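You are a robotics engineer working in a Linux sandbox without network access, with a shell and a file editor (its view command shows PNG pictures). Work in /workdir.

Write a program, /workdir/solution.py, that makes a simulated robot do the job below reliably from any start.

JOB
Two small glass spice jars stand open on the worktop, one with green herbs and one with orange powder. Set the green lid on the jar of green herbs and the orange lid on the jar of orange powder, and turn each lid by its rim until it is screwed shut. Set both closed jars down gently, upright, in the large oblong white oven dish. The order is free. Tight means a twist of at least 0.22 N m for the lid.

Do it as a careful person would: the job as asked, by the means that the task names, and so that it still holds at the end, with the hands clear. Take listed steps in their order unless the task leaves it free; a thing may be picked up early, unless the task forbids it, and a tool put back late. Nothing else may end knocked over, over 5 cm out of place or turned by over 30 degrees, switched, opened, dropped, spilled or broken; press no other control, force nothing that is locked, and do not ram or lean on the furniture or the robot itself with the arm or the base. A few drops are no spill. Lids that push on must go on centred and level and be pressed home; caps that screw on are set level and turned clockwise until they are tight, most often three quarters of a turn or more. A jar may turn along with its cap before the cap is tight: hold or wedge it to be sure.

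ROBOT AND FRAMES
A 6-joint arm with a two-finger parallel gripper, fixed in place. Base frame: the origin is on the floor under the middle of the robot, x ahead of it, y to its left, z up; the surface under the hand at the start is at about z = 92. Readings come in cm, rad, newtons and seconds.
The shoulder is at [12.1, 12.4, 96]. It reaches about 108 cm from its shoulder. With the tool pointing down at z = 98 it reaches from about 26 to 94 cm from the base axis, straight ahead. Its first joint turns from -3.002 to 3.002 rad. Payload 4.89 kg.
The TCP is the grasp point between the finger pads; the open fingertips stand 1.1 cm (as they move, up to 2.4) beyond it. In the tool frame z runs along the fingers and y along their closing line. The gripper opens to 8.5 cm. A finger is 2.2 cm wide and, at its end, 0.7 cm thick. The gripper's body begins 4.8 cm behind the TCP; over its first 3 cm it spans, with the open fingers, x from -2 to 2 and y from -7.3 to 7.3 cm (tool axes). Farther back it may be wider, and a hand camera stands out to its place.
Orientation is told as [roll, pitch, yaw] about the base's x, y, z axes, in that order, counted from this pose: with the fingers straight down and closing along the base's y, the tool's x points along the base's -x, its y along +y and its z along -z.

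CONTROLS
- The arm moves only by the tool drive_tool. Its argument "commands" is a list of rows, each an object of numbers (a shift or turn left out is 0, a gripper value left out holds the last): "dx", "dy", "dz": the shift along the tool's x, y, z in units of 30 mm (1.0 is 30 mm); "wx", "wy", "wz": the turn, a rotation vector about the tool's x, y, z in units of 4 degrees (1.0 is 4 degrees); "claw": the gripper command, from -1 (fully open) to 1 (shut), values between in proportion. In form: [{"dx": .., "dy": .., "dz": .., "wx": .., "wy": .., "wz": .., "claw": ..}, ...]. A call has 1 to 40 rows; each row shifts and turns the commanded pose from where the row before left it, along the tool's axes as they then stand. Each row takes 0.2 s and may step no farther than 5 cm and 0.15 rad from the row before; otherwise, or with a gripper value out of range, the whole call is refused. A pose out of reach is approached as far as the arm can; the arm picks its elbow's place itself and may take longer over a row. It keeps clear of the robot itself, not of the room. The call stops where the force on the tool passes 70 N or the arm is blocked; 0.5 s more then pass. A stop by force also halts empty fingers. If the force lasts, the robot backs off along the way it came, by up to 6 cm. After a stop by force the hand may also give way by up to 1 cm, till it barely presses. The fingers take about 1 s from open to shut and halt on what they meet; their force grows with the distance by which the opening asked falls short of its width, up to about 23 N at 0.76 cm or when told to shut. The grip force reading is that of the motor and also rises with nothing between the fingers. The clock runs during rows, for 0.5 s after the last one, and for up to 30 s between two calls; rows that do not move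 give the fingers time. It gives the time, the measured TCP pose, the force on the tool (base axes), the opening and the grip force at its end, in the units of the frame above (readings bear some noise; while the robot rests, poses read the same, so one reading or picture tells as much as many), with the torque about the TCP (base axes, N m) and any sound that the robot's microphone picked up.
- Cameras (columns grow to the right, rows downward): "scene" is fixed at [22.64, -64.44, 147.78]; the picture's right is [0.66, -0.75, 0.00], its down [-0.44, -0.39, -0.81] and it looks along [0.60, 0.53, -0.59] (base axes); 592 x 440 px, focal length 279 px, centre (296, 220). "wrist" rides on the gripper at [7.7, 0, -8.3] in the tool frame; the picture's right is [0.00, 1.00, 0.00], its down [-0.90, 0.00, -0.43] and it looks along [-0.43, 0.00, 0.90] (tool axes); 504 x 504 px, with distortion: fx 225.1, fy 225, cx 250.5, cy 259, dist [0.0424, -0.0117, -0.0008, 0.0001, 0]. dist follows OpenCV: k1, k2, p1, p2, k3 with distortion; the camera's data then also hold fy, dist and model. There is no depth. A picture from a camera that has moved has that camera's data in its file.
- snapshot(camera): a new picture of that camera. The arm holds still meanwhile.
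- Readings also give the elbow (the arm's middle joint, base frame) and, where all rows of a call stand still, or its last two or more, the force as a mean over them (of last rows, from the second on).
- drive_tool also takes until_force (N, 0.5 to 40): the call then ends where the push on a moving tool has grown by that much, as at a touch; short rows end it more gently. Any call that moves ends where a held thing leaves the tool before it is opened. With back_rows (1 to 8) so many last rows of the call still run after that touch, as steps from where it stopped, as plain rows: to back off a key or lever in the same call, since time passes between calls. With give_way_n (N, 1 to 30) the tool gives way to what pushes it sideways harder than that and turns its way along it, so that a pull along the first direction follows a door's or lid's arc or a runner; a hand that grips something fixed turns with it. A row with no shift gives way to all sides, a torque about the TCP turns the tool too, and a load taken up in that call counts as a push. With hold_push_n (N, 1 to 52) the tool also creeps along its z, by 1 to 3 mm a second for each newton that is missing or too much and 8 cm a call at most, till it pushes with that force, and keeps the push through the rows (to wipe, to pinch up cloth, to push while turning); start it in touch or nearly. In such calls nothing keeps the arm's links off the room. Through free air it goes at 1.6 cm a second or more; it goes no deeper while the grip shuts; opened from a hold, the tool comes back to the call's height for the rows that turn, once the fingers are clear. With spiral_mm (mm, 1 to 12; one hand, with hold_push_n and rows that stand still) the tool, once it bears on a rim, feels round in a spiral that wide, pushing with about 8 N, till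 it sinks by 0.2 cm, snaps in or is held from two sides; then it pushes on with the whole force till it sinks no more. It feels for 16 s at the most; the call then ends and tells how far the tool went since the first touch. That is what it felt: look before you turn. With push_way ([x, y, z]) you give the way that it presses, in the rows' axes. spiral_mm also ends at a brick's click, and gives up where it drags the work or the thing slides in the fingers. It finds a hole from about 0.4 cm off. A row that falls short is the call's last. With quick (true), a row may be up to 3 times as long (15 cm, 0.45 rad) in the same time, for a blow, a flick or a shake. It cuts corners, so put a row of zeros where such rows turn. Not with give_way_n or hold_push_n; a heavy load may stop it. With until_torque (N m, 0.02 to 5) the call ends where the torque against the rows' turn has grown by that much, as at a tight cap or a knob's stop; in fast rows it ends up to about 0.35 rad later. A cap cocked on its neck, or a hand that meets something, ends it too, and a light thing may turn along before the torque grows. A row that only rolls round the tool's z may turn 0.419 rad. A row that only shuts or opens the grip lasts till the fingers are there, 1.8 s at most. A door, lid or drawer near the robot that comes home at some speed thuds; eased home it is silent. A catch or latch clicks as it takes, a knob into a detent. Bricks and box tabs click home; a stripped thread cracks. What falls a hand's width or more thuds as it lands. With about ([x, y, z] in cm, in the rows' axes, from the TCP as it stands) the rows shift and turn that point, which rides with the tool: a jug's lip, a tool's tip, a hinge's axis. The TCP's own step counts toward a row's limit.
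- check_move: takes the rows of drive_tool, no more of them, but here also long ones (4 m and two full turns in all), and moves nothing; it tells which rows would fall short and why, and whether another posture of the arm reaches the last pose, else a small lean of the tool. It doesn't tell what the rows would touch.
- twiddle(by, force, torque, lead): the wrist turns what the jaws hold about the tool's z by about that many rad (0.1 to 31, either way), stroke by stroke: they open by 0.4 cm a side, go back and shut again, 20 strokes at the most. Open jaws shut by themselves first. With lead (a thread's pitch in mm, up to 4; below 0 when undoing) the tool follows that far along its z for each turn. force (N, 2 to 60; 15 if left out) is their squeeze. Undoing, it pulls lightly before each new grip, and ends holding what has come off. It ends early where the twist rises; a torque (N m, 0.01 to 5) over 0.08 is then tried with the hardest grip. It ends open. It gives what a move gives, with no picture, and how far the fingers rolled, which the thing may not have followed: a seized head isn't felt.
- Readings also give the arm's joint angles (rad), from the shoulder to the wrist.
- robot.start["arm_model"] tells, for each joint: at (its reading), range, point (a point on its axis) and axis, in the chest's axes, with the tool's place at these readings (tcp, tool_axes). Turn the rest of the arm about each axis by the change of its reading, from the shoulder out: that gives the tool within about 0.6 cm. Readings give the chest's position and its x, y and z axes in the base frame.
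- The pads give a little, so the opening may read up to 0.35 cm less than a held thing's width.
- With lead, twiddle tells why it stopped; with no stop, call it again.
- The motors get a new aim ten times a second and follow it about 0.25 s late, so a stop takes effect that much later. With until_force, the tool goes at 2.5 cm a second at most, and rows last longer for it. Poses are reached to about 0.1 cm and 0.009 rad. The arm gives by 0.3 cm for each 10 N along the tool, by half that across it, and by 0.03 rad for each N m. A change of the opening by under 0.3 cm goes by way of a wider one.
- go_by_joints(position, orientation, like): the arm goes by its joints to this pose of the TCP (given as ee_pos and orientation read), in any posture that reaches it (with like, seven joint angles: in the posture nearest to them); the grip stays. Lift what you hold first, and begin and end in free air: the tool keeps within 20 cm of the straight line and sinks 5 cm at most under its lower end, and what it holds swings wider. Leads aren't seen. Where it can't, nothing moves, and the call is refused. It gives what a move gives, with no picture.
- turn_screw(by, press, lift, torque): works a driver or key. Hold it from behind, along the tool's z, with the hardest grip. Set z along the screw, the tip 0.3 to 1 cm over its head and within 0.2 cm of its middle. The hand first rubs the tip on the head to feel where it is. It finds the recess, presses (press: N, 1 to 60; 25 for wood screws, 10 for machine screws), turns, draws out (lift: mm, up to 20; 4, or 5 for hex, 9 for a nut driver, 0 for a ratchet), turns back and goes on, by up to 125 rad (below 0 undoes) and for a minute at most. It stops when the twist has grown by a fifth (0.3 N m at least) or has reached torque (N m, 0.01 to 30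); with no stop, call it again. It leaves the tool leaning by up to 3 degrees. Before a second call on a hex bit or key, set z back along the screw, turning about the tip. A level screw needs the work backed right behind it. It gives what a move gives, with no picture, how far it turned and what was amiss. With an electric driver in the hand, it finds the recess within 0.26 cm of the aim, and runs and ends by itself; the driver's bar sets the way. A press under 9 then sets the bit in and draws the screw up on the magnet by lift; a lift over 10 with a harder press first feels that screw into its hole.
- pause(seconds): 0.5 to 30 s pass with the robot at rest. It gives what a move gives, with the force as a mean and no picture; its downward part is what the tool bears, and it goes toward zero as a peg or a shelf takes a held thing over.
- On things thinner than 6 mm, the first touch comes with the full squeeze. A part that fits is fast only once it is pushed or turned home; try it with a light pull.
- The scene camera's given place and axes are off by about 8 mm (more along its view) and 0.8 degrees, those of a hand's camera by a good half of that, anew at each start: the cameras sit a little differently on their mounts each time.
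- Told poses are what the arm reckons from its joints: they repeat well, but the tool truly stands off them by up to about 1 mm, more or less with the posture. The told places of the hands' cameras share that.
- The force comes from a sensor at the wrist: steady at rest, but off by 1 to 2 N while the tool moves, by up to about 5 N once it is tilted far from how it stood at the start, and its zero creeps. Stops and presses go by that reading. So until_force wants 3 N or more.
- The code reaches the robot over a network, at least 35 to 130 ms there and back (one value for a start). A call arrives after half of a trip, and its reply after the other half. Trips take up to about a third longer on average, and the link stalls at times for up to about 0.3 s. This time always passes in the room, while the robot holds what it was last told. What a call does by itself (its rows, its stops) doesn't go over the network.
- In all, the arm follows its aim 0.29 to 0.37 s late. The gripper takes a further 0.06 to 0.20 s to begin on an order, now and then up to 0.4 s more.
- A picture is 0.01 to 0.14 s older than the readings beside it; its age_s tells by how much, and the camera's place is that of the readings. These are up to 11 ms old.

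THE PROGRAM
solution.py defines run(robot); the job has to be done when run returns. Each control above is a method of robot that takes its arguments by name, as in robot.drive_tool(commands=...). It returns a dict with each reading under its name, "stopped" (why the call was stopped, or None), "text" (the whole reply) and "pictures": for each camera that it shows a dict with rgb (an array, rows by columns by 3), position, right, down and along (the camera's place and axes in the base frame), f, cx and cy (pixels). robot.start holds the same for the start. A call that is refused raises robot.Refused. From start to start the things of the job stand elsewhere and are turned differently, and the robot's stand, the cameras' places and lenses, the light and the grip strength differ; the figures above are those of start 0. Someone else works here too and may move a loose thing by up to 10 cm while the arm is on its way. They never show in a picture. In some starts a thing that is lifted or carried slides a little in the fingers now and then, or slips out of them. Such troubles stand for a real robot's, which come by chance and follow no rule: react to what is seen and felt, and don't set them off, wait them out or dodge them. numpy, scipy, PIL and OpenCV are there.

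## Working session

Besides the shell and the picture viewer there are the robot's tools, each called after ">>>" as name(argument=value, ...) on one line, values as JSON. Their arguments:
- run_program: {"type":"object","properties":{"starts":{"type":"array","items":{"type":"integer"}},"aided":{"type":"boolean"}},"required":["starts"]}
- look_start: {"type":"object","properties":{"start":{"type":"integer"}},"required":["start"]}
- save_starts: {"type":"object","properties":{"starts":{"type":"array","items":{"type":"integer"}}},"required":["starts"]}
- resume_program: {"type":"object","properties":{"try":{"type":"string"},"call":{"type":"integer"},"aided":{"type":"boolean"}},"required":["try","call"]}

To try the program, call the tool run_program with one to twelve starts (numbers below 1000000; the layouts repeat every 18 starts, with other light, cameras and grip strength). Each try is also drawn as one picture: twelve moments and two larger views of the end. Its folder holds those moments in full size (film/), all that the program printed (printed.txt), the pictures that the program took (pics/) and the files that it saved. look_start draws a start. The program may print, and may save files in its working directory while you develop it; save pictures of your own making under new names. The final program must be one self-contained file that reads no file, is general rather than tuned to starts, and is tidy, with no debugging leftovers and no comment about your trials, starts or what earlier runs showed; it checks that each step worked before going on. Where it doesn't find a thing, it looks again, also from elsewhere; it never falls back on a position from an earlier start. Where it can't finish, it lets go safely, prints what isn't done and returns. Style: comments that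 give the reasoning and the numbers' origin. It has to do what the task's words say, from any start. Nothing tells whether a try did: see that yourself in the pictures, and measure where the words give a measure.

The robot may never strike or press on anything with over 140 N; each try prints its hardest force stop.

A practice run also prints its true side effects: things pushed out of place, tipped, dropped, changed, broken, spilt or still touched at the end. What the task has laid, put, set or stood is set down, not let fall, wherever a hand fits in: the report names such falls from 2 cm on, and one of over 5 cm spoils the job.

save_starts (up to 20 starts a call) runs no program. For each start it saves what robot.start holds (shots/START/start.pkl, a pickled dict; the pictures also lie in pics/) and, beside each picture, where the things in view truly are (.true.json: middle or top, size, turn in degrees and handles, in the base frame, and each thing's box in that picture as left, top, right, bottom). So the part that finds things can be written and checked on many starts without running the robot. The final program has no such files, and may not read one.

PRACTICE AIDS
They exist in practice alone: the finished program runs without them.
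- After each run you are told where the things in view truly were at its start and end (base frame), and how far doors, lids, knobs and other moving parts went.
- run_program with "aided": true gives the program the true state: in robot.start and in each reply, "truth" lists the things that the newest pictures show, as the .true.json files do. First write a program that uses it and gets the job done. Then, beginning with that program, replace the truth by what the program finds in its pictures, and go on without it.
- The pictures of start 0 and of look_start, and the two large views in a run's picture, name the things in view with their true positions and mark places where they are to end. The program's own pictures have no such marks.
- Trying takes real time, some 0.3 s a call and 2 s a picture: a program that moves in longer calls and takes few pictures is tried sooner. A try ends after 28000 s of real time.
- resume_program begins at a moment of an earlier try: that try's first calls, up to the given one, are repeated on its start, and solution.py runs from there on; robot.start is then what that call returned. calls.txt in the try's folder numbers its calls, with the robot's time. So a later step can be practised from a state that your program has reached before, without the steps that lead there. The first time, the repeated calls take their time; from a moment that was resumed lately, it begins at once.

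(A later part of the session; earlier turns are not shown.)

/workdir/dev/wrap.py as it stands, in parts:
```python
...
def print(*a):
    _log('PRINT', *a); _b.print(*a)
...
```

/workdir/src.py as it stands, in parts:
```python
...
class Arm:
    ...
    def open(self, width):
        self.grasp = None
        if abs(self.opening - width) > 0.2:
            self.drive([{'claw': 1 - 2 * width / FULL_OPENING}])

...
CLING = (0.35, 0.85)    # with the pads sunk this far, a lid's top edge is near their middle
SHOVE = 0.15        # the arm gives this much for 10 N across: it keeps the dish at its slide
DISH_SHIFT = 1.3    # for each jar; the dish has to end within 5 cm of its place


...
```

```bash
cd /workdir && sed -n 1110,1500p src.py
```

```text
        while len(touches) < 5 and (len(touches) < 3 or touches[-2] - touches[-1] > 0.15):
            if not self.arm.feel(lowest):
                raise Setback(f'the {self.arm.grasp.thing.name} found nothing to stand on')
            touches.append(self.arm.pose.position[2])

    def fetch(self, thing):
        """Bring a thing to a free place well within reach."""
        self.pick(thing)
        self.put(self.free_spots(thing.centre, 72 if thing.tilt < 0.3 else 64))

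    def feel_for_top(self, lid):
        """Tell which side of a flat lid is up: shut fingers sink into one that lies open."""
        self.find(lid, self.arm.pose.yaw)
        pose = self.plan_grasp(lid)
        pose = pose.shifted(at_height(lid.centre - pose.position - TIP * pose.axes[:, 2], 0))
        self.arm.open(0.0)
        self.travel(self.above(pose, lid))
        covered = self.arm.feel(self.above(pose, lid).shifted(-(1.2 + LID_HEIGHT / 2) * UP))
        self.arm.move(self.above(pose, lid))
        lid.axis, lid.top_known = UP if covered else -UP, True

    def set_upright(self, thing):
        """Turn a thing that has fallen back on its foot, a quarter turn at a time."""
        for _ in range(6):
            if thing.fallen or thing.centre is None:
                self.search(thing)
            if isinstance(thing, Lid) and not thing.top_known and np.sin(thing.tilt) < 0.3:
                self.feel_for_top(thing)
            if thing.tilt < 0.3:
                return
            self.fetch(thing)
        raise Setback(f'the {thing.name} could not be set upright')

    # ---- Closing a jar ---------------------------------------------------------------------

    def lid_pose(self, point, yaw, level=CLOSED):
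        """The upright hand round the lid of a jar at point, with the fingertips 0.3 cm short of
        the lid's lower edge and so well clear of the jar's shoulder."""
        return Pose(at_height(point, self.ground(point) + level - LID_HEIGHT / 2 + 0.3 + TIP), yaw)

    def sunk(self, jar):
        """How far the hand is below its proper place round the jar's lid."""
        return self.lid_pose(jar.centre, 0, jar.lid_level).position[2] - self.arm.pose.position[2]

    def round_lid(self, jar):
        """Whether the jar's lid is between the fingers."""
        return (jar.lidded and level_distance(jar.centre, self.arm.pose.position) < 1.5
                and -1 < self.sunk(jar) < 2)

    def workable(self, point, jar):
        """Whether the hand can press and turn all round over a jar that stands at point."""
        obstacles = self.obstacles([jar, jar.lid])
        poses = [self.lid_pose(point, yaw) for yaw in all_yaws(point)[::2]]
        return poses[0].reachable(WORK_SPAN) and all(
            self.gap(pose, obstacles, REGRIP_OPENING) > 0.5 for pose in poses)

    def seat(self, jar):
        """Set the held lid on the jar. If it stops on the glass rim, it is lifted and tried a
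        little to the side, since pushing it across would tip the jar. A lid that sits right
        catches, so that a light pull lifts the jar."""
        for tries in (HOPS[:7], HOPS[:7], HOPS, HOPS):
            yaw = yaw_for_roll(jar.centre, WOUND_BACK)
            self.find(jar, yaw)
            if not self.workable(jar.centre, jar):
                raise Setback(f'the {jar.name} has been moved to where it cannot be closed')
            seated = at_height(jar.centre, self.ground(jar.centre) + SEATED)
            hover = self.arm.grasp.pose(seated + 3.0 * UP, yaw)
            self.travel(hover)
            lid_alone = self.arm.weigh(hover)
            for hop in tries:
                over = self.arm.grasp.pose(seated + hop + 1.7 * UP, yaw)
                self.arm.move(over, 0.5)
                touched = self.arm.feel(over.shifted(-2.6 * UP))
                off_rim = jar.lid.centre[2] - seated[2] - RIM_STEP
                # The height alone would mislead if the lid has slid in the fingers.
                dropped_on = touched and off_rim < -RIM_STEP / 2
                if self.arm.bears_jar(self.arm.pose.shifted(0.6 * UP), lid_alone, dropped_on):
                    jar.turned = 0.0
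                    return
                if not touched or abs(off_rim) > 0.2:   # it has slid, and is gauged anew
                    self.arm.slid(off_rim if touched else 0.0)
                    break
            self.rise(CLOSE_HEIGHT)
        jar.lid.top_known = False
        raise Setback(f'the {jar.lid.name} does not go on')

    def grip_lid(self, jar, yaw):
        """Take the lid on its jar by the rim, be the hand round it already or elsewhere."""
        if self.round_lid(jar):
            self.loosen(jar)
            pose = self.lid_pose(jar.centre, yaw, jar.lid_level)
            self.arm.move(pose)
        else:
            self.arm.open(2 * LID_RADIUS + SPARE)
            self.find(jar, yaw)
            if jar.tilt > 0.3:
                raise Setback(f'the {jar.name} has fallen over')
            pose = self.lid_pose(jar.centre, yaw, jar.lid_level)
            self.travel(self.above(pose, jar))
            self.arm.approach(pose)
        self.arm.grip(LID_RADIUS)
        if self.arm.opening > 2 * LID_RADIUS + 0.1:     # it leans; once lifted, the pads right it
            self.arm.move(pose.shifted(0.8 * UP), 0.3)
            self.arm.feel(pose.shifted(-1.0 * UP))

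    def loosen(self, jar):
        """Open the fingers round the lid on a jar. A lid whose top edge lies at the middle of the
        pads may cling to one of them and drag the jar over, so the pads are first slid past
        there under a lighter grip. Any push is eased, lest the jar be flicked away."""
        if abs(self.arm.opening - 2 * LID_RADIUS) < 0.2 and CLING[0] < self.sunk(jar) < CLING[1]:
            self.arm.open(self.arm.opening - 0.4)       # this leaves about half of the force
            for _ in range(5):
                if self.sunk(jar) < CLING[1]:
                    self.arm.drive([{}] * 4, hold_push_n=min(1.4 * self.arm.squeeze + 7, MAX_PUSH))
        if self.arm.reading['ft_force'][2] > TOUCH:
            self.arm.drive([{}] * 4, hold_push_n=2)
        self.arm.open(max(self.arm.opening, REGRIP_OPENING))

    def press_and_turn(self, jar, push, degrees, rows, torque=None, shove=np.zeros(3)):
        """Push on the gripped lid, with a level shift of shove, and turn it clockwise by degrees
        a row. True if it took this torque, which ends the turn."""
        dx, dy, _ = (self.arm.pose.axes.T @ shove / 3 / 4).tolist()
        self.arm.drive([{'dx': dx, 'dy': dy}] * 4, hold_push_n=push)
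        # The stop counts from the twist that the stroke before has left.
        left = np.clip(self.arm.twist, 0, 0.08)
        stop = {'until_torque': float(torque - left)} if torque else {}
        took = self.arm.drive([{'wz': degrees / 4}] * rows, hold_push_n=push, **stop)
        jar.centre = at_height(self.arm.pose.position, jar.centre[2])
        return took

    def run_down(self, jar):
        """Turn the seated lid till it bites. A push of 20 N holds the jar against 0.14 N m."""
        for _ in range(3):
            self.grip_lid(jar, yaw_for_roll(jar.centre, WOUND_BACK))
            roll = self.arm.roll
            rows = int(np.degrees(ROLL_LIMIT - roll) / 14)
            bites = self.press_and_turn(jar, 20, 14, rows, 0.12)
            jar.turned += self.arm.roll - roll
            if bites and jar.turned > np.pi:    # a stop within half a turn is only a jolt
                jar.closed = True
                return
        raise Setback(f'the {jar.lid.name} does not screw down')

    def stroke(self, jar, inward, share, degrees, rows, torque=None):
        """A stroke on the closed lid, under a push of this share of the grip force. The pads
        creep down the lid meanwhile, and are set back before they come to rest on the glass.
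        A braced jar is shoved inward first, till the dish has given way as far as it may.
        True if the lid took the proving torque, as the stroke went or at its end."""
        start = jar.centre
        if self.sunk(jar) > 0.35 or self.arm.roll + np.radians(degrees * rows) > ROLL_LIMIT:
            self.grip_lid(jar, yaw_for_roll(jar.centre, -1.8))
        took = self.press_and_turn(jar, min(share * self.arm.squeeze, MAX_PUSH), degrees, rows,
                                   torque, SHOVE * inward * (jar.shoved < DISH_SHIFT))
        jar.shoved += (jar.centre - start) @ inward
        return (took or self.arm.twist > PROOF) and self.sunk(jar) < 1.0

    def tighten(self, jar, strokes, inward=np.zeros(3)):
        """Work the gripped lid with these strokes, and prove it with a slow one."""
        for stroke in strokes:
            jar.tight |= self.stroke(jar, inward, *stroke)
        jar.tight |= any(self.stroke(jar, inward, *PROVING_STROKE, PROOF) for _ in range(3))

    def last_strokes(self):
        """Each round of strokes gains a little more, so a weak grip makes up to three."""
        return BRACED_STROKES * int(np.clip(np.ceil((STRONG_GRIP - self.arm.squeeze) / 4), 1, 3))

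    def brace_spots(self, jar):
        """Places beside the dish's long sides, the best first. Near the middle of a side the
        dish resists most and doesn't turn."""
        options = []
        for u, side in itertools.product((0, -2, 2, -4, 4, -7, 7), (-1, 1)):
            spot = self.dish.world([u, side * (DISH_HALF[1] + JAR_RADIUS + 1.5)], TABLE)
            if level_distance(self.room, spot).min() < 1.5 and self.workable(spot, jar):
                room = self.obstacles([jar, self.dish]).query(spot + UP)[0]
                options.append((abs(u) + 0.1 * level_distance(spot, jar.centre)
                                + 5 * max(6 - room, 0), spot))
        return [spot for _, spot in sorted(options, key=lambda option: option[0])]

    def brace(self, jar):
        """Tighten with the jar pressed against the outside of the dish's rim. The dish slides at
        about 7 N, and the friction of that much adds some 0.05 N m to what holds the jar."""
        self.carry_to_dish(jar, lambda: self.brace_spots(jar))
        inward = -np.sign(self.dish.local(jar.centre)[1]) * heading(self.dish.angle + np.pi / 2)
        self.grip_lid(jar, yaw_for_roll(jar.centre, WOUND_BACK))
        pose = self.arm.pose
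        self.arm.move(pose.shifted(0.3 * UP), 0.3)
        touched = self.arm.feel(pose.shifted(0.3 * UP + 3 * inward))
        self.arm.feel(self.arm.pose.shifted(-1.0 * UP))
        jar.centre = start = at_height(self.arm.pose.position, jar.centre[2])
        if not touched:
            raise Setback('the dish is not where it was seen')
        self.tighten(jar, self.last_strokes(), inward)
        self.dish.centre = self.dish.centre + inward * max((jar.centre - start) @ inward - 0.2, 0)

    def cap(self, jar):
        """Bring the jar to where it can be closed, and set its lid on it."""
        lid = jar.lid
        self.set_upright(lid)
        on_top = lid.centre[2] > jar.centre[2]      # it may sit right there, or askew
        if not on_top and not self.workable(jar.centre, jar):
            self.fetch(jar)
        if not self.pick(lid) or not on_top:
            if on_top or abs(self.arm.grasp.tilt) > 0.1:    # it isn't square in the fingers
                self.put(self.free_spots(lid.centre))
                self.pick(lid)
            self.seat(jar)
        self.lower(self.arm.pose.shifted(-3.0 * UP))
        jar.centre = at_height(lid.centre, jar.centre[2])
        jar.count_lid(True)
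        self.loosen(jar)

    # ---- Into the dish ---------------------------------------------------------------------

    def stowed(self, jar):
        return (jar.placed and not jar.fallen and jar.tilt < 0.3
                and self.dish.covers(jar.centre, -JAR_RADIUS))

    def dish_spots(self):
        """Places on the dish's floor, well off its walls; 10 cm apart leaves room for the hand."""
        places = [(5, 0), (-5, 0), (8, 0), (-8, 0), (0, 0)] + list(
            itertools.product((-8, -4, 0, 4, 8), (-3.5, 3.5)))
        return self.dish.world(places, DISH_FLOOR)

    def carry_to_dish(self, jar, spots):
        """Put the jar on one of spots(), which go with the dish, wherever that is by then."""
        self.pick(jar)
        for _ in range(3):
            pose, dish = self.plan_put(spots()), self.dish
            over_rim = DISH_RIM + HOVER - self.ground(pose.position)
            self.travel(pose.shifted(over_rim * UP).pulled_in())
            self.look(for_dish=True)
            if self.dish is dish or level_distance(self.dish.centre, dish.centre) < 2:
                break
        self.put(spots())

    # ---- All together ----------------------------------------------------------------------

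    def free_hand(self):
        """Set down what is still held, get clear and open."""
        if self.arm.grasp:
            thing = self.arm.grasp.thing
            self.rise(self.arm.pose.position[2] + MARGIN)
            self.put(self.free_spots(thing.centre))
        if self.arm.opening < 0.1:      # opened here, they might sweep over what they have missed
            self.rise(CLOSE_HEIGHT)
        for jar in filter(self.round_lid, self.jars):
            self.loosen(jar)
        self.arm.open(max(self.arm.opening, 2 * JAR_RADIUS + SPARE))
        self.rise(CLOSE_HEIGHT)

    def take_stock(self, jar):
        """See afresh how a jar and its lid stand or lie. A lid that isn't screwed down yet may
        be on the jar or off it."""
        if not jar.closed:
            if jar.lidded:
                jar.count_lid(False)
            self.search(jar.lid)
            if jar.lid.centre[2] > TABLE + SEATED - 2:      # then the jar stands under it
                jar.centre = at_height(jar.lid.centre, self.ground(jar.lid.centre) + JAR_HEIGHT / 2)
                jar.axis, jar.fallen = UP, False
                return
        self.search(jar)

    def advance(self, jar):
        """Do what is left to do for this jar."""
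        jar.placed = False
        self.set_upright(jar)
        if not jar.lidded:
            self.cap(jar)
        if not jar.closed:
            self.run_down(jar)
            self.tighten(jar, BRISK_STROKES)
            jar.tightened = jar.tight and self.arm.squeeze > STRONG_GRIP
            self.free_hand()
        if not jar.tightened:
            if self.brace_spots(jar):
                self.brace(jar)
            else:
                self.grip_lid(jar, yaw_for_roll(jar.centre, WOUND_BACK))
                self.tighten(jar, self.last_strokes())
            jar.tightened = True
            self.free_hand()
        self.carry_to_dish(jar, self.dish_spots)
        jar.placed = True

    def attend(self, jar):
        """Work on a jar till it is in the dish; False if that can't be done."""
        for attempt in range(10):
            try:
                self.free_hand()
                if attempt:
                    self.take_stock(jar)
                self.advance(jar)
                return True
            except Setback as setback:
                print(f'Trying again: {setback}.')
            except Stuck as reason:
                print(f'Giving up on the {jar.name}: {reason}.')
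                break
        return False

    def inspect(self, jars):
        """See afresh where the dish is and how the jars stand."""
        self.arm.open(FULL_OPENING)
        views = self.look_round(self.dish.centre)
        self.dish = find_dish(views) or self.dish
        for jar in jars:
            jar.fallen = not self.locate(views, jar)

    def do(self):
        self.survey()
        # The nearer jar goes first, which clears the way to the other.
        jars = sorted(self.jars, key=lambda jar: np.inf if jar.centre is None
                      else level_distance(jar.centre, SHOULDER))
        for _ in range(3):
            jars = [jar for jar in jars if self.stowed(jar) or self.attend(jar)]
            self.free_hand()
            self.inspect(jars)
            if all(self.stowed(jar) for jar in jars):
                break

    def retire(self):
        """Leave the hand empty, open and well above everything. What finds no free place is
        let go on whatever bears it."""
        for last_resort in (False, False, True, True):
            try:
                if last_resort and self.arm.grasp:
                    self.lower(self.arm.pose.at(TABLE))
                    self.arm.open(FULL_OPENING)
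                self.free_hand()
                self.rise(SEARCH_HEIGHT)
                return
            except Setback as setback:
                print(f'While clearing the hand: {setback}.')

    def report(self):
        for jar in self.jars:
            missing = [step for step, done in (
                ('its lid is not screwed on', jar.closed),
                (f'its lid was not felt to take {TIGHT} N m', jar.tight),
                ('it does not stand in the dish', self.dish and self.stowed(jar))) if not done]
            print(f"The {jar.name} is {'NOT DONE: ' + '; '.join(missing) if missing else 'done'}.")


def run(robot):
    job = Job(robot)
    try:
        job.do()
    except (Setback, Stuck) as trouble:
        print(f'Stopping: {trouble}.')
    job.retire()
    job.report()
```

```bash
cd /workdir && python3 - <<'E'
import ast,re,collections
s=open('src.py').read()
t=ast.parse(s)
names=set()
for n in ast.walk(t):
    if isinstance(n,(ast.FunctionDef,ast.ClassDef)): names.add(n.name)
for n in t.body:
    if isinstance(n,ast.Assign):
        for x in ast.walk(n.targets[0]):
            if isinstance(x,ast.Name): names.add(x.id)
    if isinstance(n,(ast.Import,ast.ImportFrom)):
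        for a in n.names: names.add(a.asname or a.name)
for n in sorted(names):
    c=len(re.findall(r'\b'+n+r'\b',s))
    if c<2: print('unused',n)
attrs=collections.Counter(n.attr for n in ast.walk(t) if isinstance(n,ast.Attribute) and isinstance(n.ctx,ast.Load))
for n in ast.walk(t):
    if isinstance(n,ast.Attribute) and isinstance(n.ctx,ast.Store) and not attrs[n.attr]: print('never read',n.attr)
print(max(len(l) for l in s.splitlines()))
E
python3 -m pyflakes src.py 2>&1 | head; grep -n -i -E "trial|start [0-9]|earlier run|tries showed|debug|TODO|open\(['\"]|pickle" src.py
```

```text
100
python3.13: No module named pyflakes
```

```bash
cd /workdir && python3 - <<'E'
s=open('src.py').read()
s=s.replace("""SHOVE = 0.15        # the arm gives this much for 10 N across: it keeps the dish at its slide
DISH_SHIFT = 1.3    # for each jar; the dish has to end within 5 cm of its place
""","""SHOVE = 0.15            # the arm gives this much for 10 N across: it keeps the dish at its slide
DISH_SHIFT = 1.3        # for each jar; the dish has to end within 5 cm of its place
""")
open('src.py','w').write(s)
E
cp src.py dev/src_v5.py; cp src.py solution.py; python3 -c "import solution"; tail -12 solution.py
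```

```text
                ('it does not stand in the dish', self.dish and self.stowed(jar))) if not done]
            print(f"The {jar.name} is {'NOT DONE: ' + '; '.join(missing) if missing else 'done'}.")


def run(robot):
    job = Job(robot)
    try:
        job.do()
    except (Setback, Stuck) as trouble:
        print(f'Stopping: {trouble}.')
    job.retire()
    job.report()
```

>>> run_program(starts=[100,101,102,103,104,105,106,107,108,109])

```text
start 100: the program ran to its end; ended at 666 s after 387 calls; force stops 0; side effects: none; picture: runs/066_start100/film.png
truly, at the start (base frame, cm): spice jar middle [74.5, -21.9, 97.0], turned 89.0 degrees; spice jar middle [69.2, -16.2, 97.0], turned 75.0 degrees; oven dish middle [40.2, -41.3, 95.0], turned -152.0 degrees; lid middle [72.1, 2.9, 92.9], turned -45.0 degrees; lid middle [88.4, -13.4, 92.9], turned -45.0 degrees
truly, at the end (base frame, cm): spice jar middle [36.7, -47.1, 97.6], turned -14.0 degrees; spice jar middle [45.0, -41.9, 97.6], turned 112.0 degrees; oven dish middle [41.0, -44.4, 95.0], turned -148.0 degrees; lid middle [45.0, -41.9, 102.1], turned 2.0 degrees; lid middle [36.7, -47.1, 102.1], turned -178.0 degrees
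truly, parts that move: sweet pepper tuna can ring pull turns from 0 (shut) to 95 (open) degrees: -0 at the start, -0 to -0 on the way, -0 at the end
The jar of orange powder is done.
The jar of green herbs is done.

start 101: the program ran to its end; ended at 693 s after 405 calls; force stops 0; side effects: none; picture: runs/066_start101/film.png
truly, at the start (base frame, cm): spice jar middle [84.4, -18.1, 97.0], turned -26.0 degrees; spice jar middle [59.4, -9.6, 97.0], turned 29.0 degrees; oven dish middle [67.2, -44.4, 95.0], turned -167.0 degrees; lid middle [68.6, 6.4, 92.9], turned -45.0 degrees
truly, at the end (base frame, cm): spice jar middle [62.2, -48.9, 97.6], turned 38.0 degrees; spice jar middle [72.0, -46.1, 97.6], turned 43.0 degrees; oven dish middle [67.1, -47.3, 95.0], turned -164.0 degrees; lid middle [72.0, -46.1, 102.1], turned -24.0 degrees; lid middle [62.2, -48.9, 102.1], turned 14.0 degrees; sweet pepper tuna can ring pull middle [84.5, -60.3, 100.4], turned to -0.0 degrees (shut 0.0, open 95.0); sweet pepper tuna can lid middle [85.4, -60.6, 100.2], turned -51.0 degrees; ring-pull sweet pepper tuna can middle [85.4, -60.6, 98.4], turned -51.0 degrees; ring-pull hot pepper tuna can middle [85.4, -60.7, 94.1], turned -47.0 degrees; unsalted corn tuna can ring pull middle [90.9, -64.5, 96.1], turned to -0.0 degrees (shut 0.0, open 95.0); unsalted corn tuna can lid middle [91.8, -64.8, 95.9], turned -49.0 degrees; ring-pull unsalted corn tuna can middle [91.8, -64.8, 94.1], turned -49.0 degrees; measuring jug middle [98.4, -33.2, 98.3], turned -51.0 degrees; grey bowl middle [101.3, -54.6, 94.8], turned -45.0 degrees; white ramekin middle [89.8, -75.0, 93.8], turned -45.0 degrees
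truly, parts that move: sweet pepper tuna can ring pull turns from 0 (shut) to 95 (open) degrees: -0 at the start, -0 to -0 on the way, -0 at the end; unsalted corn tuna can ring pull turns from 0 (shut) to 95 (open) degrees: -0 at the start, -0 to -0 on the way, -0 at the end
The jar of orange powder is done.
The jar of green herbs is done.

start 102: the program ran to its end; ended at 380 s after 221 calls; force stops 0; side effects: none; picture: runs/066_start102/film.png
truly, at the start (base frame, cm): spice jar middle [79.6, -16.7, 97.0], turned -41.0 degrees; spice jar middle [65.3, -9.9, 97.0], turned 177.0 degrees; oven dish middle [63.9, -49.1, 95.0], turned 109.0 degrees
truly, at the end (base frame, cm): spice jar middle [65.3, -53.9, 97.6], turned 81.0 degrees; spice jar middle [62.0, -44.4, 97.6], turned -46.0 degrees; oven dish middle [63.9, -49.1, 95.0], turned 109.0 degrees; lid middle [65.3, -53.9, 102.1], turned 57.0 degrees; lid middle [62.0, -44.4, 102.1], turned 110.0 degrees; sweet pepper tuna can ring pull middle [91.6, -60.3, 100.4], turned to -0.0 degrees (shut 0.0, open 95.0); sweet pepper tuna can lid middle [92.4, -60.6, 100.2], turned -51.0 degrees; ring-pull sweet pepper tuna can middle [92.4, -60.6, 98.4], turned -51.0 degrees; ring-pull hot pepper tuna can middle [92.5, -60.7, 94.1], turned -47.0 degrees
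truly, parts that move: sweet pepper tuna can ring pull turns from 0 (shut) to 95 (open) degrees: -0 at the start, -0 to -0 on the way, -0 at the end; unsalted corn tuna can ring pull turns from 0 (shut) to 95 (open) degrees: -0 at the start, -0 to -0 on the way, -0 at the end
The jar of orange powder is done.
The jar of green herbs is done.

start 103: the program ran to its end; ended at 405 s after 253 calls; force stops 0; side effects: none; picture: runs/066_start103/film.png
truly, at the start (base frame, cm): spice jar middle [84.6, -34.0, 97.0], turned 24.0 degrees; spice jar middle [76.6, -16.3, 97.0], turned 33.0 degrees; oven dish middle [53.2, -54.7, 95.0], turned -95.0 degrees; lid middle [68.6, -0.7, 92.9], turned -45.0 degrees
truly, at the end (base frame, cm): spice jar middle [52.6, -59.6, 97.6], turned 135.0 degrees; spice jar middle [53.6, -49.9, 97.6], turned 154.0 degrees; oven dish middle [53.2, -54.7, 95.0], turned -95.0 degrees; lid middle [52.6, -59.6, 102.1], turned 176.0 degrees; lid middle [53.6, -49.9, 102.1], turned 76.0 degrees; sweet pepper tuna can ring pull middle [84.5, -67.4, 100.4], turned to -0.0 degrees (shut 0.0, open 95.0); sweet pepper tuna can lid middle [85.3, -67.8, 100.2], turned -51.0 degrees; ring-pull sweet pepper tuna can middle [85.3, -67.8, 98.4], turned -51.0 degrees; ring-pull hot pepper tuna can middle [85.4, -67.8, 94.1], turned -47.0 degrees
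truly, parts that move: sweet pepper tuna can ring pull turns from 0 (shut) to 95 (open) degrees: -0 at the start, -0 to -0 on the way, -0 at the end; unsalted corn tuna can ring pull turns from 0 (shut) to 95 (open) degrees: -0 at the start, -0 to -0 on the way, -0 at the end
The jar of orange powder is done.
The jar of green herbs is done.

start 104: the program ran to its end; ended at 846 s after 519 calls; force stops 0; side effects: none; picture: runs/066_start104/film.png
truly, at the start (base frame, cm): spice jar middle [85.0, -22.3, 97.0], turned -150.0 degrees; spice jar middle [72.1, -8.5, 97.0], turned 64.0 degrees; oven dish middle [64.2, -43.8, 95.0], turned -80.0 degrees
truly, at the end (base frame, cm): spice jar middle [62.7, -48.3, 97.6], turned 66.0 degrees; spice jar middle [61.1, -38.9, 97.6], turned 69.0 degrees; oven dish middle [61.8, -43.7, 95.0], turned -78.0 degrees; lid middle [61.1, -38.9, 102.1], turned -24.0 degrees; lid middle [62.7, -48.3, 102.1], turned -159.0 degrees; sweet pepper tuna can ring pull middle [84.5, -60.4, 100.4], turned to -0.0 degrees (shut 0.0, open 95.0); sweet pepper tuna can lid middle [85.3, -60.7, 100.2], turned -51.0 degrees; ring-pull sweet pepper tuna can middle [85.3, -60.7, 98.4], turned -51.0 degrees; ring-pull hot pepper tuna can middle [85.4, -60.7, 94.1], turned -47.0 degrees; unsalted corn tuna can ring pull middle [90.9, -64.6, 96.1], turned to -0.0 degrees (shut 0.0, open 95.0); unsalted corn tuna can lid middle [91.7, -64.9, 95.9], turned -49.0 degrees; measuring jug middle [98.4, -33.2, 98.3], turned -51.0 degrees; ring-pull unsalted corn tuna can middle [91.7, -64.9, 94.1], turned -49.0 degrees
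truly, parts that move: sweet pepper tuna can ring pull turns from 0 (shut) to 95 (open) degrees: -0 at the start, -0 to -0 on the way, -0 at the end; cutlery drawer slides from 0 (shut) to 400 (open) mm: 0 at the start, 0 to 0 on the way, 0 at the end; unsalted corn tuna can ring pull turns from 0 (shut) to 95 (open) degrees: -0 at the start, -0 to -0 on the way, -0 at the end; towel drawer slides from 0 (shut) to 400 (open) mm: 0 at the start, 0 to 0 on the way, 0 at the end
Trying again: the jar of orange powder slipped out of the fingers.
The jar of orange powder is done.
The jar of green herbs is done.

start 105: the program ran to its end; ended at 398 s after 239 calls; force stops 0; side effects: none; picture: runs/066_start105/film.png
truly, at the start (base frame, cm): spice jar middle [84.8, -26.2, 97.0], turned 125.0 degrees; spice jar middle [74.1, -22.6, 97.0], turned 90.0 degrees; oven dish middle [57.5, -47.0, 95.0], turned 5.0 degrees
truly, at the end (base frame, cm): spice jar middle [52.8, -47.2, 97.6], turned -147.0 degrees; spice jar middle [62.7, -46.5, 97.6], turned -154.0 degrees; oven dish middle [57.5, -47.0, 95.0], turned 5.0 degrees; lid middle [52.8, -47.2, 102.1], turned -44.0 degrees; lid middle [62.7, -46.5, 102.1], turned 79.0 degrees
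truly, parts that move: sweet pepper tuna can ring pull turns from 0 (shut) to 95 (open) degrees: -0 at the start, -0 to -0 on the way, -0 at the end
The jar of orange powder is done.
The jar of green herbs is done.

start 106: the program ran to its end; ended at 406 s after 253 calls; force stops 0; side effects: none; picture: runs/066_start106/film.png
truly, at the start (base frame, cm): spice jar middle [91.5, -21.6, 97.0], turned 110.0 degrees; spice jar middle [75.2, -17.3, 97.0], turned -129.0 degrees; oven dish middle [54.4, -38.4, 95.0], turned -54.0 degrees
truly, at the end (base frame, cm): spice jar middle [57.3, -42.5, 97.6], turned -125.0 degrees; spice jar middle [51.4, -34.5, 97.6], turned 8.0 degrees; oven dish middle [54.4, -38.4, 95.0], turned -54.0 degrees; lid middle [51.4, -34.5, 102.1], turned 98.0 degrees; lid middle [57.3, -42.5, 102.1], turned 100.0 degrees
truly, parts that move: sweet pepper tuna can ring pull turns from 0 (shut) to 95 (open) degrees: -0 at the start, -0 to -0 on the way, -0 at the end
The jar of orange powder is done.
The jar of green herbs is done.

start 107: the program ran to its end; ended at 451 s after 262 calls; force stops 0; side effects: none; picture: runs/066_start107/film.png
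truly, at the start (base frame, cm): spice jar middle [82.0, -20.0, 97.0], turned -179.0 degrees; spice jar middle [77.6, -11.6, 97.0], turned 99.0 degrees; oven dish middle [54.2, -44.8, 95.0], turned -88.0 degrees; lid middle [72.1, 9.9, 92.9], turned -45.0 degrees
truly, at the end (base frame, cm): spice jar middle [54.2, -49.7, 97.6], turned -24.0 degrees; spice jar middle [53.9, -39.9, 97.6], turned -132.0 degrees; oven dish middle [54.2, -44.8, 95.0], turned -88.0 degrees; lid middle [54.2, -49.7, 102.1], turned -116.0 degrees; lid middle [53.9, -39.9, 102.1], turned 95.0 degrees; sweet pepper tuna can ring pull middle [88.1, -56.8, 100.4], turned to -0.0 degrees (shut 0.0, open 95.0); sweet pepper tuna can lid middle [88.9, -57.1, 100.2], turned -51.0 degrees; ring-pull sweet pepper tuna can middle [88.9, -57.1, 98.4], turned -51.0 degrees; ring-pull hot pepper tuna can middle [88.9, -57.1, 94.1], turned -47.0 degrees
truly, parts that move: sweet pepper tuna can ring pull turns from 0 (shut) to 95 (open) degrees: -0 at the start, -0 to -0 on the way, -0 at the end; unsalted corn tuna can ring pull turns from 0 (shut) to 95 (open) degrees: -0 at the start, -0 to -0 on the way, -0 at the end
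The jar of orange powder is done.
The jar of green herbs is done.

start 108: the program ran to its end; ended at 941 s after 551 calls; force stops 0; side effects: spice jar was dropped, not set down; spice jar was let fall 6 cm into its place; picture: runs/066_start108/film.png
truly, at the start (base frame, cm): spice jar middle [81.4, -14.1, 97.0], turned -74.0 degrees; spice jar middle [75.0, -2.4, 97.0], turned -159.0 degrees; oven dish middle [64.3, -43.6, 95.0], turned 147.0 degrees
truly, at the end (base frame, cm): spice jar middle [67.5, -47.8, 97.6], turned 17.0 degrees; spice jar middle [58.9, -42.2, 97.6], turned -123.0 degrees; oven dish middle [63.0, -44.8, 95.0], turned 148.0 degrees; lid middle [67.5, -47.8, 102.1], turned 91.0 degrees; lid middle [58.9, -42.2, 102.1], turned 0.0 degrees; sweet pepper tuna can lid middle [92.4, -60.7, 100.2], turned -51.0 degrees; ring-pull sweet pepper tuna can middle [92.4, -60.7, 98.4], turned -51.0 degrees; ring-pull hot pepper tuna can middle [92.4, -60.7, 94.1], turned -47.0 degrees
truly, parts that move: sweet pepper tuna can ring pull turns from 0 (shut) to 95 (open) degrees: -0 at the start, -0 to -0 on the way, -0 at the end
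Trying again: the jar of orange powder slipped out of the fingers.
The jar of orange powder is done.
The jar of green herbs is done.

start 109: the program ran to its end; ended at 423 s after 271 calls; force stops 0; side effects: none; picture: runs/066_start109/film.png
truly, at the start (base frame, cm): spice jar middle [88.3, -22.8, 97.0], turned 125.0 degrees; spice jar middle [61.7, -10.9, 97.0], turned 20.0 degrees; oven dish middle [49.1, -27.5, 95.0], turned 155.0 degrees
truly, at the end (base frame, cm): spice jar middle [53.6, -29.6, 97.6], turned -139.0 degrees; spice jar middle [44.7, -25.6, 97.6], turned 152.0 degrees; oven dish middle [49.1, -27.5, 95.0], turned 155.0 degrees; lid middle [53.6, -29.6, 102.1], turned 47.0 degrees; lid middle [44.7, -25.6, 102.1], turned 99.0 degrees
truly, parts that move: sweet pepper tuna can ring pull turns from 0 (shut) to 95 (open) degrees: -0 at the start, -0 to -0 on the way, -0 at the end; cutlery drawer slides from 0 (shut) to 400 (open) mm: 0 at the start, 0 to 0 on the way, 0 at the end; unsalted corn tuna can ring pull turns from 0 (shut) to 95 (open) degrees: -0 at the start, -0 to -0 on the way, -0 at the end; towel drawer slides from 0 (shut) to 400 (open) mm: 0 at the start, 0 to 0 on the way, 0 at the end
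The jar of orange powder is done.
The jar of green herbs is done.
```

```bash
cd /workdir; ls runs/066_start108; wc -l runs/066_start108/calls.txt; cat runs/066_start108/printed.txt; cut -c1-220 runs/066_start108/calls.txt | sed -n 1,30p
```

```text
calls.txt
film
film.png
pics
printed.txt
solution.py
551 runs/066_start108/calls.txt
Trying again: the jar of orange powder slipped out of the fingers.
The jar of orange powder is done.
The jar of green herbs is done.
1 0.9 s drive_tool
2 4.8 s drive_tool
3 4.8 s snapshot
4 6.8 s drive_tool
5 6.8 s snapshot
6 9.0 s drive_tool
7 9.1 s snapshot
8 12.4 s drive_tool
9 12.5 s snapshot
10 15.9 s drive_tool
11 16.0 s snapshot
12 18.1 s drive_tool
13 18.2 s snapshot
14 21.0 s drive_tool
15 21.1 s snapshot
16 29.6 s drive_tool
17 31.4 s drive_tool
18 31.4 s snapshot
19 35.8 s drive_tool
20 35.8 s snapshot
21 40.2 s drive_tool
22 40.3 s snapshot
23 45.6 s drive_tool
24 46.9 s drive_tool
25 48.5 s drive_tool
26 48.6 s snapshot
27 50.2 s drive_tool
28 54.9 s drive_tool
29 55.0 s snapshot
30 57.2 s drive_tool
```

View /workdir/runs/066_start108/film.png

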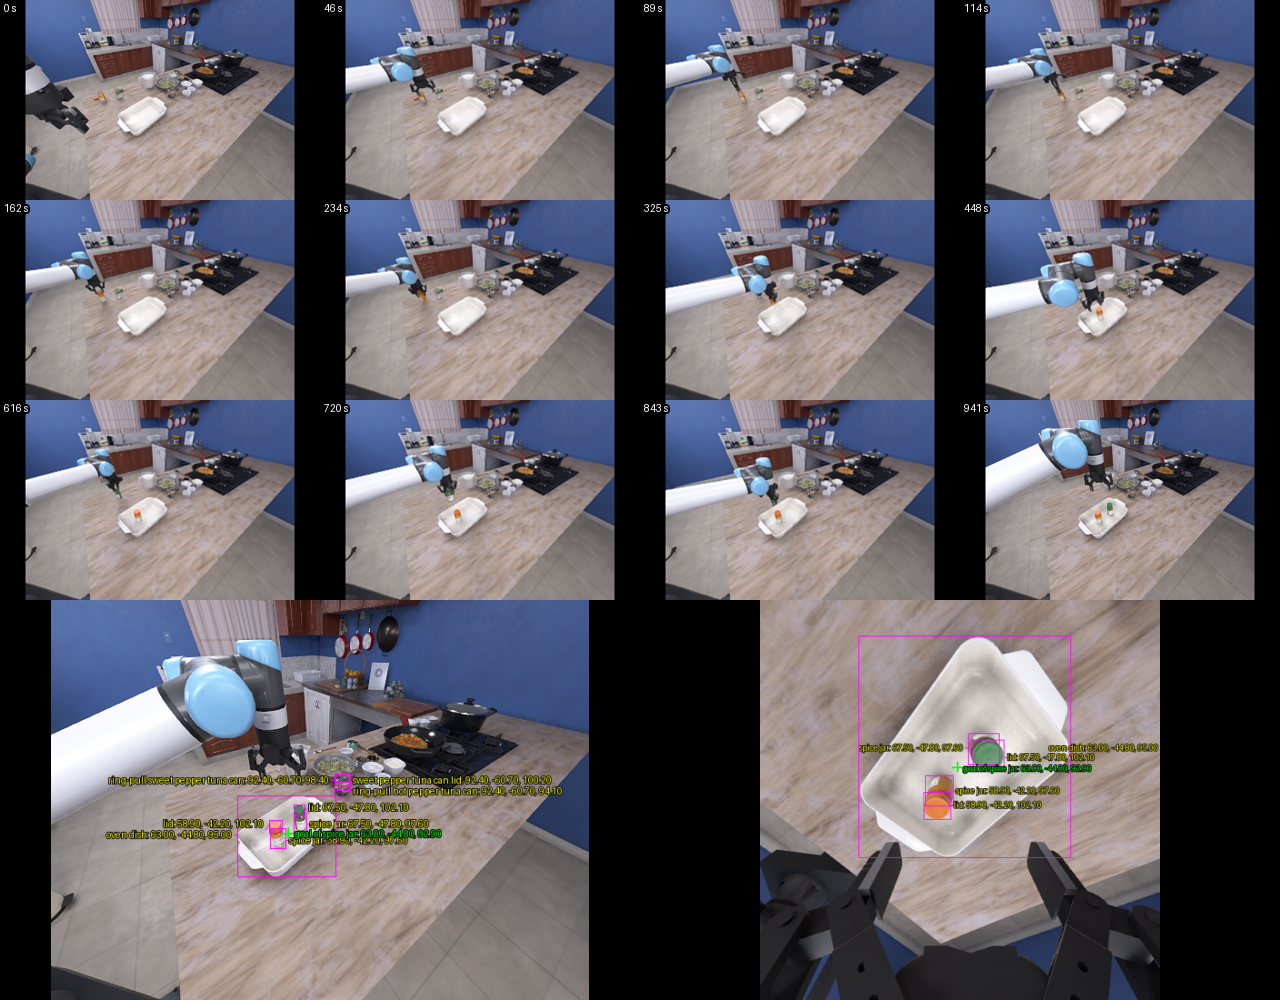

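```bash
cd /workdir && awk '$2>370 && $2<560' runs/066_start108/calls.txt | tr '\n' ';' | sed 's/drive_tool/d/g; s/snapshot/SNAP/g'; echo; ls runs/066_start108/pics | grep png | tr '\n' ' '; echo; cat dev/mk.sh; cat dev/wrap.py
```

```text
213 371.4 s d;214 372.9 s d;215 374.2 s d;216 377.8 s d;217 379.2 s d;218 380.8 s d;219 383.1 s d;220 385.4 s d;221 387.6 s d;222 389.1 s d;223 390.6 s d;224 391.9 s d;225 395.4 s d;226 396.7 s d;227 398.2 s d;228 399.4 s d;229 401.3 s d;230 403.5 s d;231 405.6 s d;232 406.7 s d;233 408.8 s d;234 410.8 s d;235 412.3 s d;236 413.4 s d;237 414.7 s d;238 416.0 s d;239 417.1 s d;240 418.3 s d;241 418.4 s SNAP;242 419.8 s d;243 421.1 s d;244 421.2 s SNAP;245 424.8 s d;246 425.7 s d;247 426.8 s d;248 428.3 s d;249 429.2 s d;250 430.3 s d;251 432.0 s d;252 432.9 s d;253 434.0 s d;254 435.5 s d;255 437.6 s d;256 438.9 s d;257 440.0 s d;258 441.5 s d;259 443.2 s d;260 445.9 s d;261 447.8 s d;262 449.1 s d;263 450.4 s d;264 450.5 s SNAP;265 454.9 s d;266 454.9 s SNAP;267 459.3 s d;268 459.4 s SNAP;269 461.8 s d;270 463.1 s d;271 463.1 s SNAP;272 465.6 s d;273 466.7 s d;274 466.7 s SNAP;275 470.4 s d;276 471.3 s d;277 472.4 s d;278 473.9 s d;279 474.8 s d;280 476.1 s d;281 477.6 s d;282 478.5 s d;283 479.8 s d;284 481.3 s d;285 483.5 s d;286 484.8 s d;287 485.9 s d;288 487.4 s d;289 489.2 s d;290 490.1 s d;291 490.1 s SNAP;292 491.7 s d;293 494.6 s d;294 499.1 s d;295 500.5 s d;296 502.0 s d;297 503.7 s d;298 504.6 s d;299 506.1 s d;300 507.1 s d;301 509.9 s d;302 510.8 s d;303 510.8 s SNAP;304 512.1 s d;305 517.1 s d;306 517.1 s SNAP;307 519.2 s d;308 520.1 s d;309 521.2 s d;310 522.7 s d;311 523.6 s d;312 524.7 s d;313 526.2 s d;314 527.1 s d;315 528.4 s d;316 529.9 s d;317 531.4 s d;318 532.7 s d;319 533.8 s d;320 535.3 s d;321 537.1 s d;322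 545.8 s d;323 547.5 s d;324 547.5 s SNAP;325 549.2 s d;326 550.3 s d;327 551.2 s d;328 552.3 s d;329 553.8 s d;330 554.7 s d;331 555.8 s d;332 557.3 s d;333 558.2 s d;334 559.5 s d;
000_scene.png 000_wrist.png 003_wrist.png 006_wrist.png 008_wrist.png 011_wrist.png 013_wrist.png 016_wrist.png 018_wrist.png 022_wrist.png 025_wrist.png 027_wrist.png 032_wrist.png 036_wrist.png 057_wrist.png 146_wrist.png 149_wrist.png 168_wrist.png 180_wrist.png 279_wrist.png 282_wrist.png 304_wrist.png 306_wrist.png 308_wrist.png 311_wrist.png 314_wrist.png 332_wrist.png 345_wrist.png 348_wrist.png 367_wrist.png 450_wrist.png 453_wrist.png 470_wrist.png 481_wrist.png 568_wrist.png 572_wrist.png 589_wrist.png 600_wrist.png 603_wrist.png 605_wrist.png 
#!/bin/sh
cd /workdir; cat src.py dev/wrap.py "$@" > solution.py; python3 -c "import solution"


# ======== development wrapper (not part of the program) ========
import builtins as _b, pickle as _pk, functools as _ft, traceback as _tb
np.set_printoptions(precision=2, suppress=True, linewidth=200)
_S = dict(depth=0, n=0, truth=[], calls=0)
def _log(*a):
    with open('log.txt', 'a') as f: _b.print(' ' * _S['depth'], *a, file=f)
def print(*a):
    _log('PRINT', *a); _b.print(*a)
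def _fmt(x):
    if isinstance(x, np.ndarray) and x.ndim == 2: return f'a{len(x)}'
    if isinstance(x, Thing): return f"<{x.name} {x.centre} ax{x.axis}>"
    if isinstance(x, Pose): return f"P({x.position} y{x.yaw:.2f} l{x.lean:.2f})"
    if isinstance(x, Dish): return f"Dish({x.centre[:2]} {np.degrees(x.angle):.1f})"
    if isinstance(x, View): return f"V{getattr(x,'no','')}"
    if isinstance(x, (list, tuple)): return '[' + ','.join(_fmt(y) for y in x[:3]) + ']'
    if isinstance(x, np.ndarray) and x.size > 6: return f'arr{x.shape}'
    if isinstance(x, float): return f'{x:.2f}'
    return str(x)
def _trace(f, method, pre=True):
    @_ft.wraps(f)
    def g(*a, **k):
        args = ' '.join(_fmt(x) for x in a[method:])
        if pre: _log('>', f.__name__, args)
        _S['depth'] += 1
        try: r = f(*a, **k)
        finally: _S['depth'] -= 1
        if not pre: _log('=', f.__name__, args, '->', _fmt(r))
        elif r is not None: _log('<', f.__name__, _fmt(r))
        return r
    return g
for _n in 'survey take_stock search find pick put fetch feel_for_top set_upright seat grip_lid run_down tighten brace cap carry_to_dish inspect locate'.split():
    setattr(Job, _n, _trace(getattr(Job, _n), 1))
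Arm.weigh = _trace(Arm.weigh, 2, False); Arm.bears_jar = _trace(Arm.bears_jar, 2, False)
for _n in 'plan_grasp plan_put pinpoint'.split():
    setattr(Job, _n, _trace(getattr(Job, _n), 1, False))
fit_lid = _trace(fit_lid, 0, False); find_dish = _trace(find_dish, 0, False)
_snap = Job.snapshot
def _snapshot(self):
    v = _snap(self); v.no = _S['n']
    _pk.dump(dict(mount=self.mount, room=self.room, dish=self.dish and (self.dish.centre, self.dish.angle)), open('state.pkl', 'wb'))
    if self.dish and rim_contrast([v], self.dish)[1] > 20: _log('  rim', np.round(rim_contrast([v], self.dish), 2))
    return v
Job.snapshot = _snapshot
class _Robot:
    def __init__(s, r): s.r = r; s.start = r.start; s.Refused = r.Refused; s.last = r.start
    def snapshot(s, **k):
        r = s.r.snapshot(**k); _S['n'] += 1; _S['calls'] += 1
        _pk.dump(dict(r, pose=(s.last['ee_pos'], s.last['orientation'])), open(f"snap_{_S['n']}.pkl", 'wb')); _log(f"#{_S['calls']} snap", _S['n']); return r
    def drive_tool(s, commands, **k):
        commands, k = _hook(s, commands, k)
        l = s.last = s.r.drive_tool(commands=commands, **k); _S['calls'] += 1
        if 'hook_after' in globals(): l = s.last = hook_after(s, l)
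        ex = [x[:90] for x in l['text'].split('\n') if x.startswith(('heard', 'out of'))]
        tr = [(t['name'][0], *t['centre'], t.get('yaw'), t.get('tilt')) for t in l.get('truth', []) if t['name'] in ('lid', 'spice jar') and np.hypot(*(np.array(t['centre'][:2]) - l['ee_pos'][:2])) < 3]
        _log(f"#{_S['calls']}", len(commands), *(f'{a[:7]}={b:.2f}' for a, b in k.items()), 't', l['time'], *l['ee_pos'], 'o', *l['orientation'], 'F', *l['ft_force'], 'M', *l['moment'], 'op', l['opening'], l['finger_force'], 'j6', l['joint angles'][-1], (l['stopped'] or '').replace('stopped in row ', 'STOP').replace('the ', '')[:22], *ex, *(' '.join(map(str, t)) for t in tr))
        return l
def _hook(s, commands, k): return commands, k
_run = run
def run(robot):
    try: _run(_Robot(robot))
    except Exception:
        _log(_tb.format_exc()); raise
# lid angle bookkeeping (aided only)
def _ang(job, jar):
    t = {x['name'][0]: x for x in job.arm.reading.get('truth', []) if x['name'] in ('lid', 'spice jar') and np.hypot(*(np.array(x['centre'][:2]) - job.arm.pose.position[:2])) < 3}
    return t['l']['yaw'] - t['s']['yaw'] if len(t) == 2 else None
_rl, _tg = Job.cap, Job.tighten
def _release(self, jar):
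    r = _rl(self, jar); jar._ref = _ang(self, jar); return r
def _tighten(self, jar, *a):
    r = _tg(self, jar, *a); x = _ang(self, jar)
    if x is not None and getattr(jar, '_ref', None) is not None: print(f"[{jar.contents[0]} {(jar._ref - x) % 360:.0f} {jar.tight} G{self.arm.reading['finger_force']:.0f}]")
    return r
Job.cap, Job.tighten = _release, _tighten

# the job's state is saved whenever the hand is freed, for offline study and for resuming
_fh = Job.free_hand
def _free_hand(self):
    d = {k: v for k, v in self.__dict__.items() if k not in ('robot', 'arm') and not callable(v)}
    def plain(t): return {k: v for k, v in t.__dict__.items() if k != 'lid'}
    d['jars'] = [(plain(j), plain(j.lid)) for j in self.jars]; d['dish'] = self.dish and (self.dish.centre, self.dish.angle)
    d['grasp'] = self.arm.grasp and (self.arm.grasp.thing.name, self.arm.grasp.offset, self.arm.grasp.tilt)
    d['reading'] = {k: v for k, v in self.arm.reading.items() if k != 'pictures'}
    _pk.dump(d, open(f"job_{_S['calls']}.pkl", 'wb')); _log('STATE', _S['calls'])
    return _fh(self)
Job.free_hand = _free_hand
def _restore(robot, d):
    job = Job(robot)
    for k in ('mount', 'camera_offset', 'clutter', 'room', 'blocked'): setattr(job, k, d[k])
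    job.dish = Dish(*d['dish'])
    for j, (a, b) in zip(job.jars, d['jars']): j.__dict__.update(a); j.lid.__dict__.update(b)
    if d['grasp']:
        t = next(t for j in job.jars for t in (j, j.lid) if t.name == d['grasp'][0]); job.arm.grasp = Grasp(t, *d['grasp'][1:])
    return job
```

```bash
cd /workdir && python3 -c "
from PIL import Image
ns=['279','282','304','306','308','311','314','332']
im=Image.new('RGB',(4*380,2*380))
for i,n in enumerate(ns): im.paste(Image.open(f'runs/066_start108/pics/{n}_wrist.png').resize((380,380)),(i%4*380,i//4*380))
im.save('/tmp/m108.png')"; ls runs/066_start108/film; grep -l -i "fall\|dropped" runs/*/printed.txt | head; ls dev
```

```text
00_0s.png
01_46s.png
02_89s.png
03_114s.png
04_162s.png
05_234s.png
06_325s.png
07_448s.png
08_616s.png
09_720s.png
10_843s.png
11_941s.png
base.py
bw
clut.py
clut2.py
data.py
e1.py
e2.py
e3.py
e3h.py
exp.py
h_cal.py
h_drop.py
h_fine.py
h_move.py
h_res.py
h_slide.py
h_weigh.py
lg.py
m_scene_0.png
m_scene_1.png
m_scene_2.png
m_wrist_0.png
m_wrist_1.png
m_wrist_2.png
mk.sh
mont.py
mount0.pkl
mount14.pkl
mount4.pkl
mount5.pkl
mount7.pkl
mount9.pkl
moved.py
moved2.py
o.png
ov.py
p.py
pk2m.py
pu.sh
pv.sh
pw.sh
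px.sh
py.sh
pz.sh
res.py
seat2.py
seat3.py
seatstat.py
slides.py
src_v1.py
src_v2.py
src_v3.py
src_v4.py
src_v5.py
stick.py
stick2.py
strokes.py
t1.py
t2.py
t3.py
t4.py
t5.py
v0.py
v1.py
v2.py
v3.py
v4.py
v5.py
v6.py
v7.py
v8.py
wrap.py
x1.py
x10.py
x11.py
x2.py
x3.py
x4.py
x5.py
x6.py
x7.py
x8.py
x9.py
```

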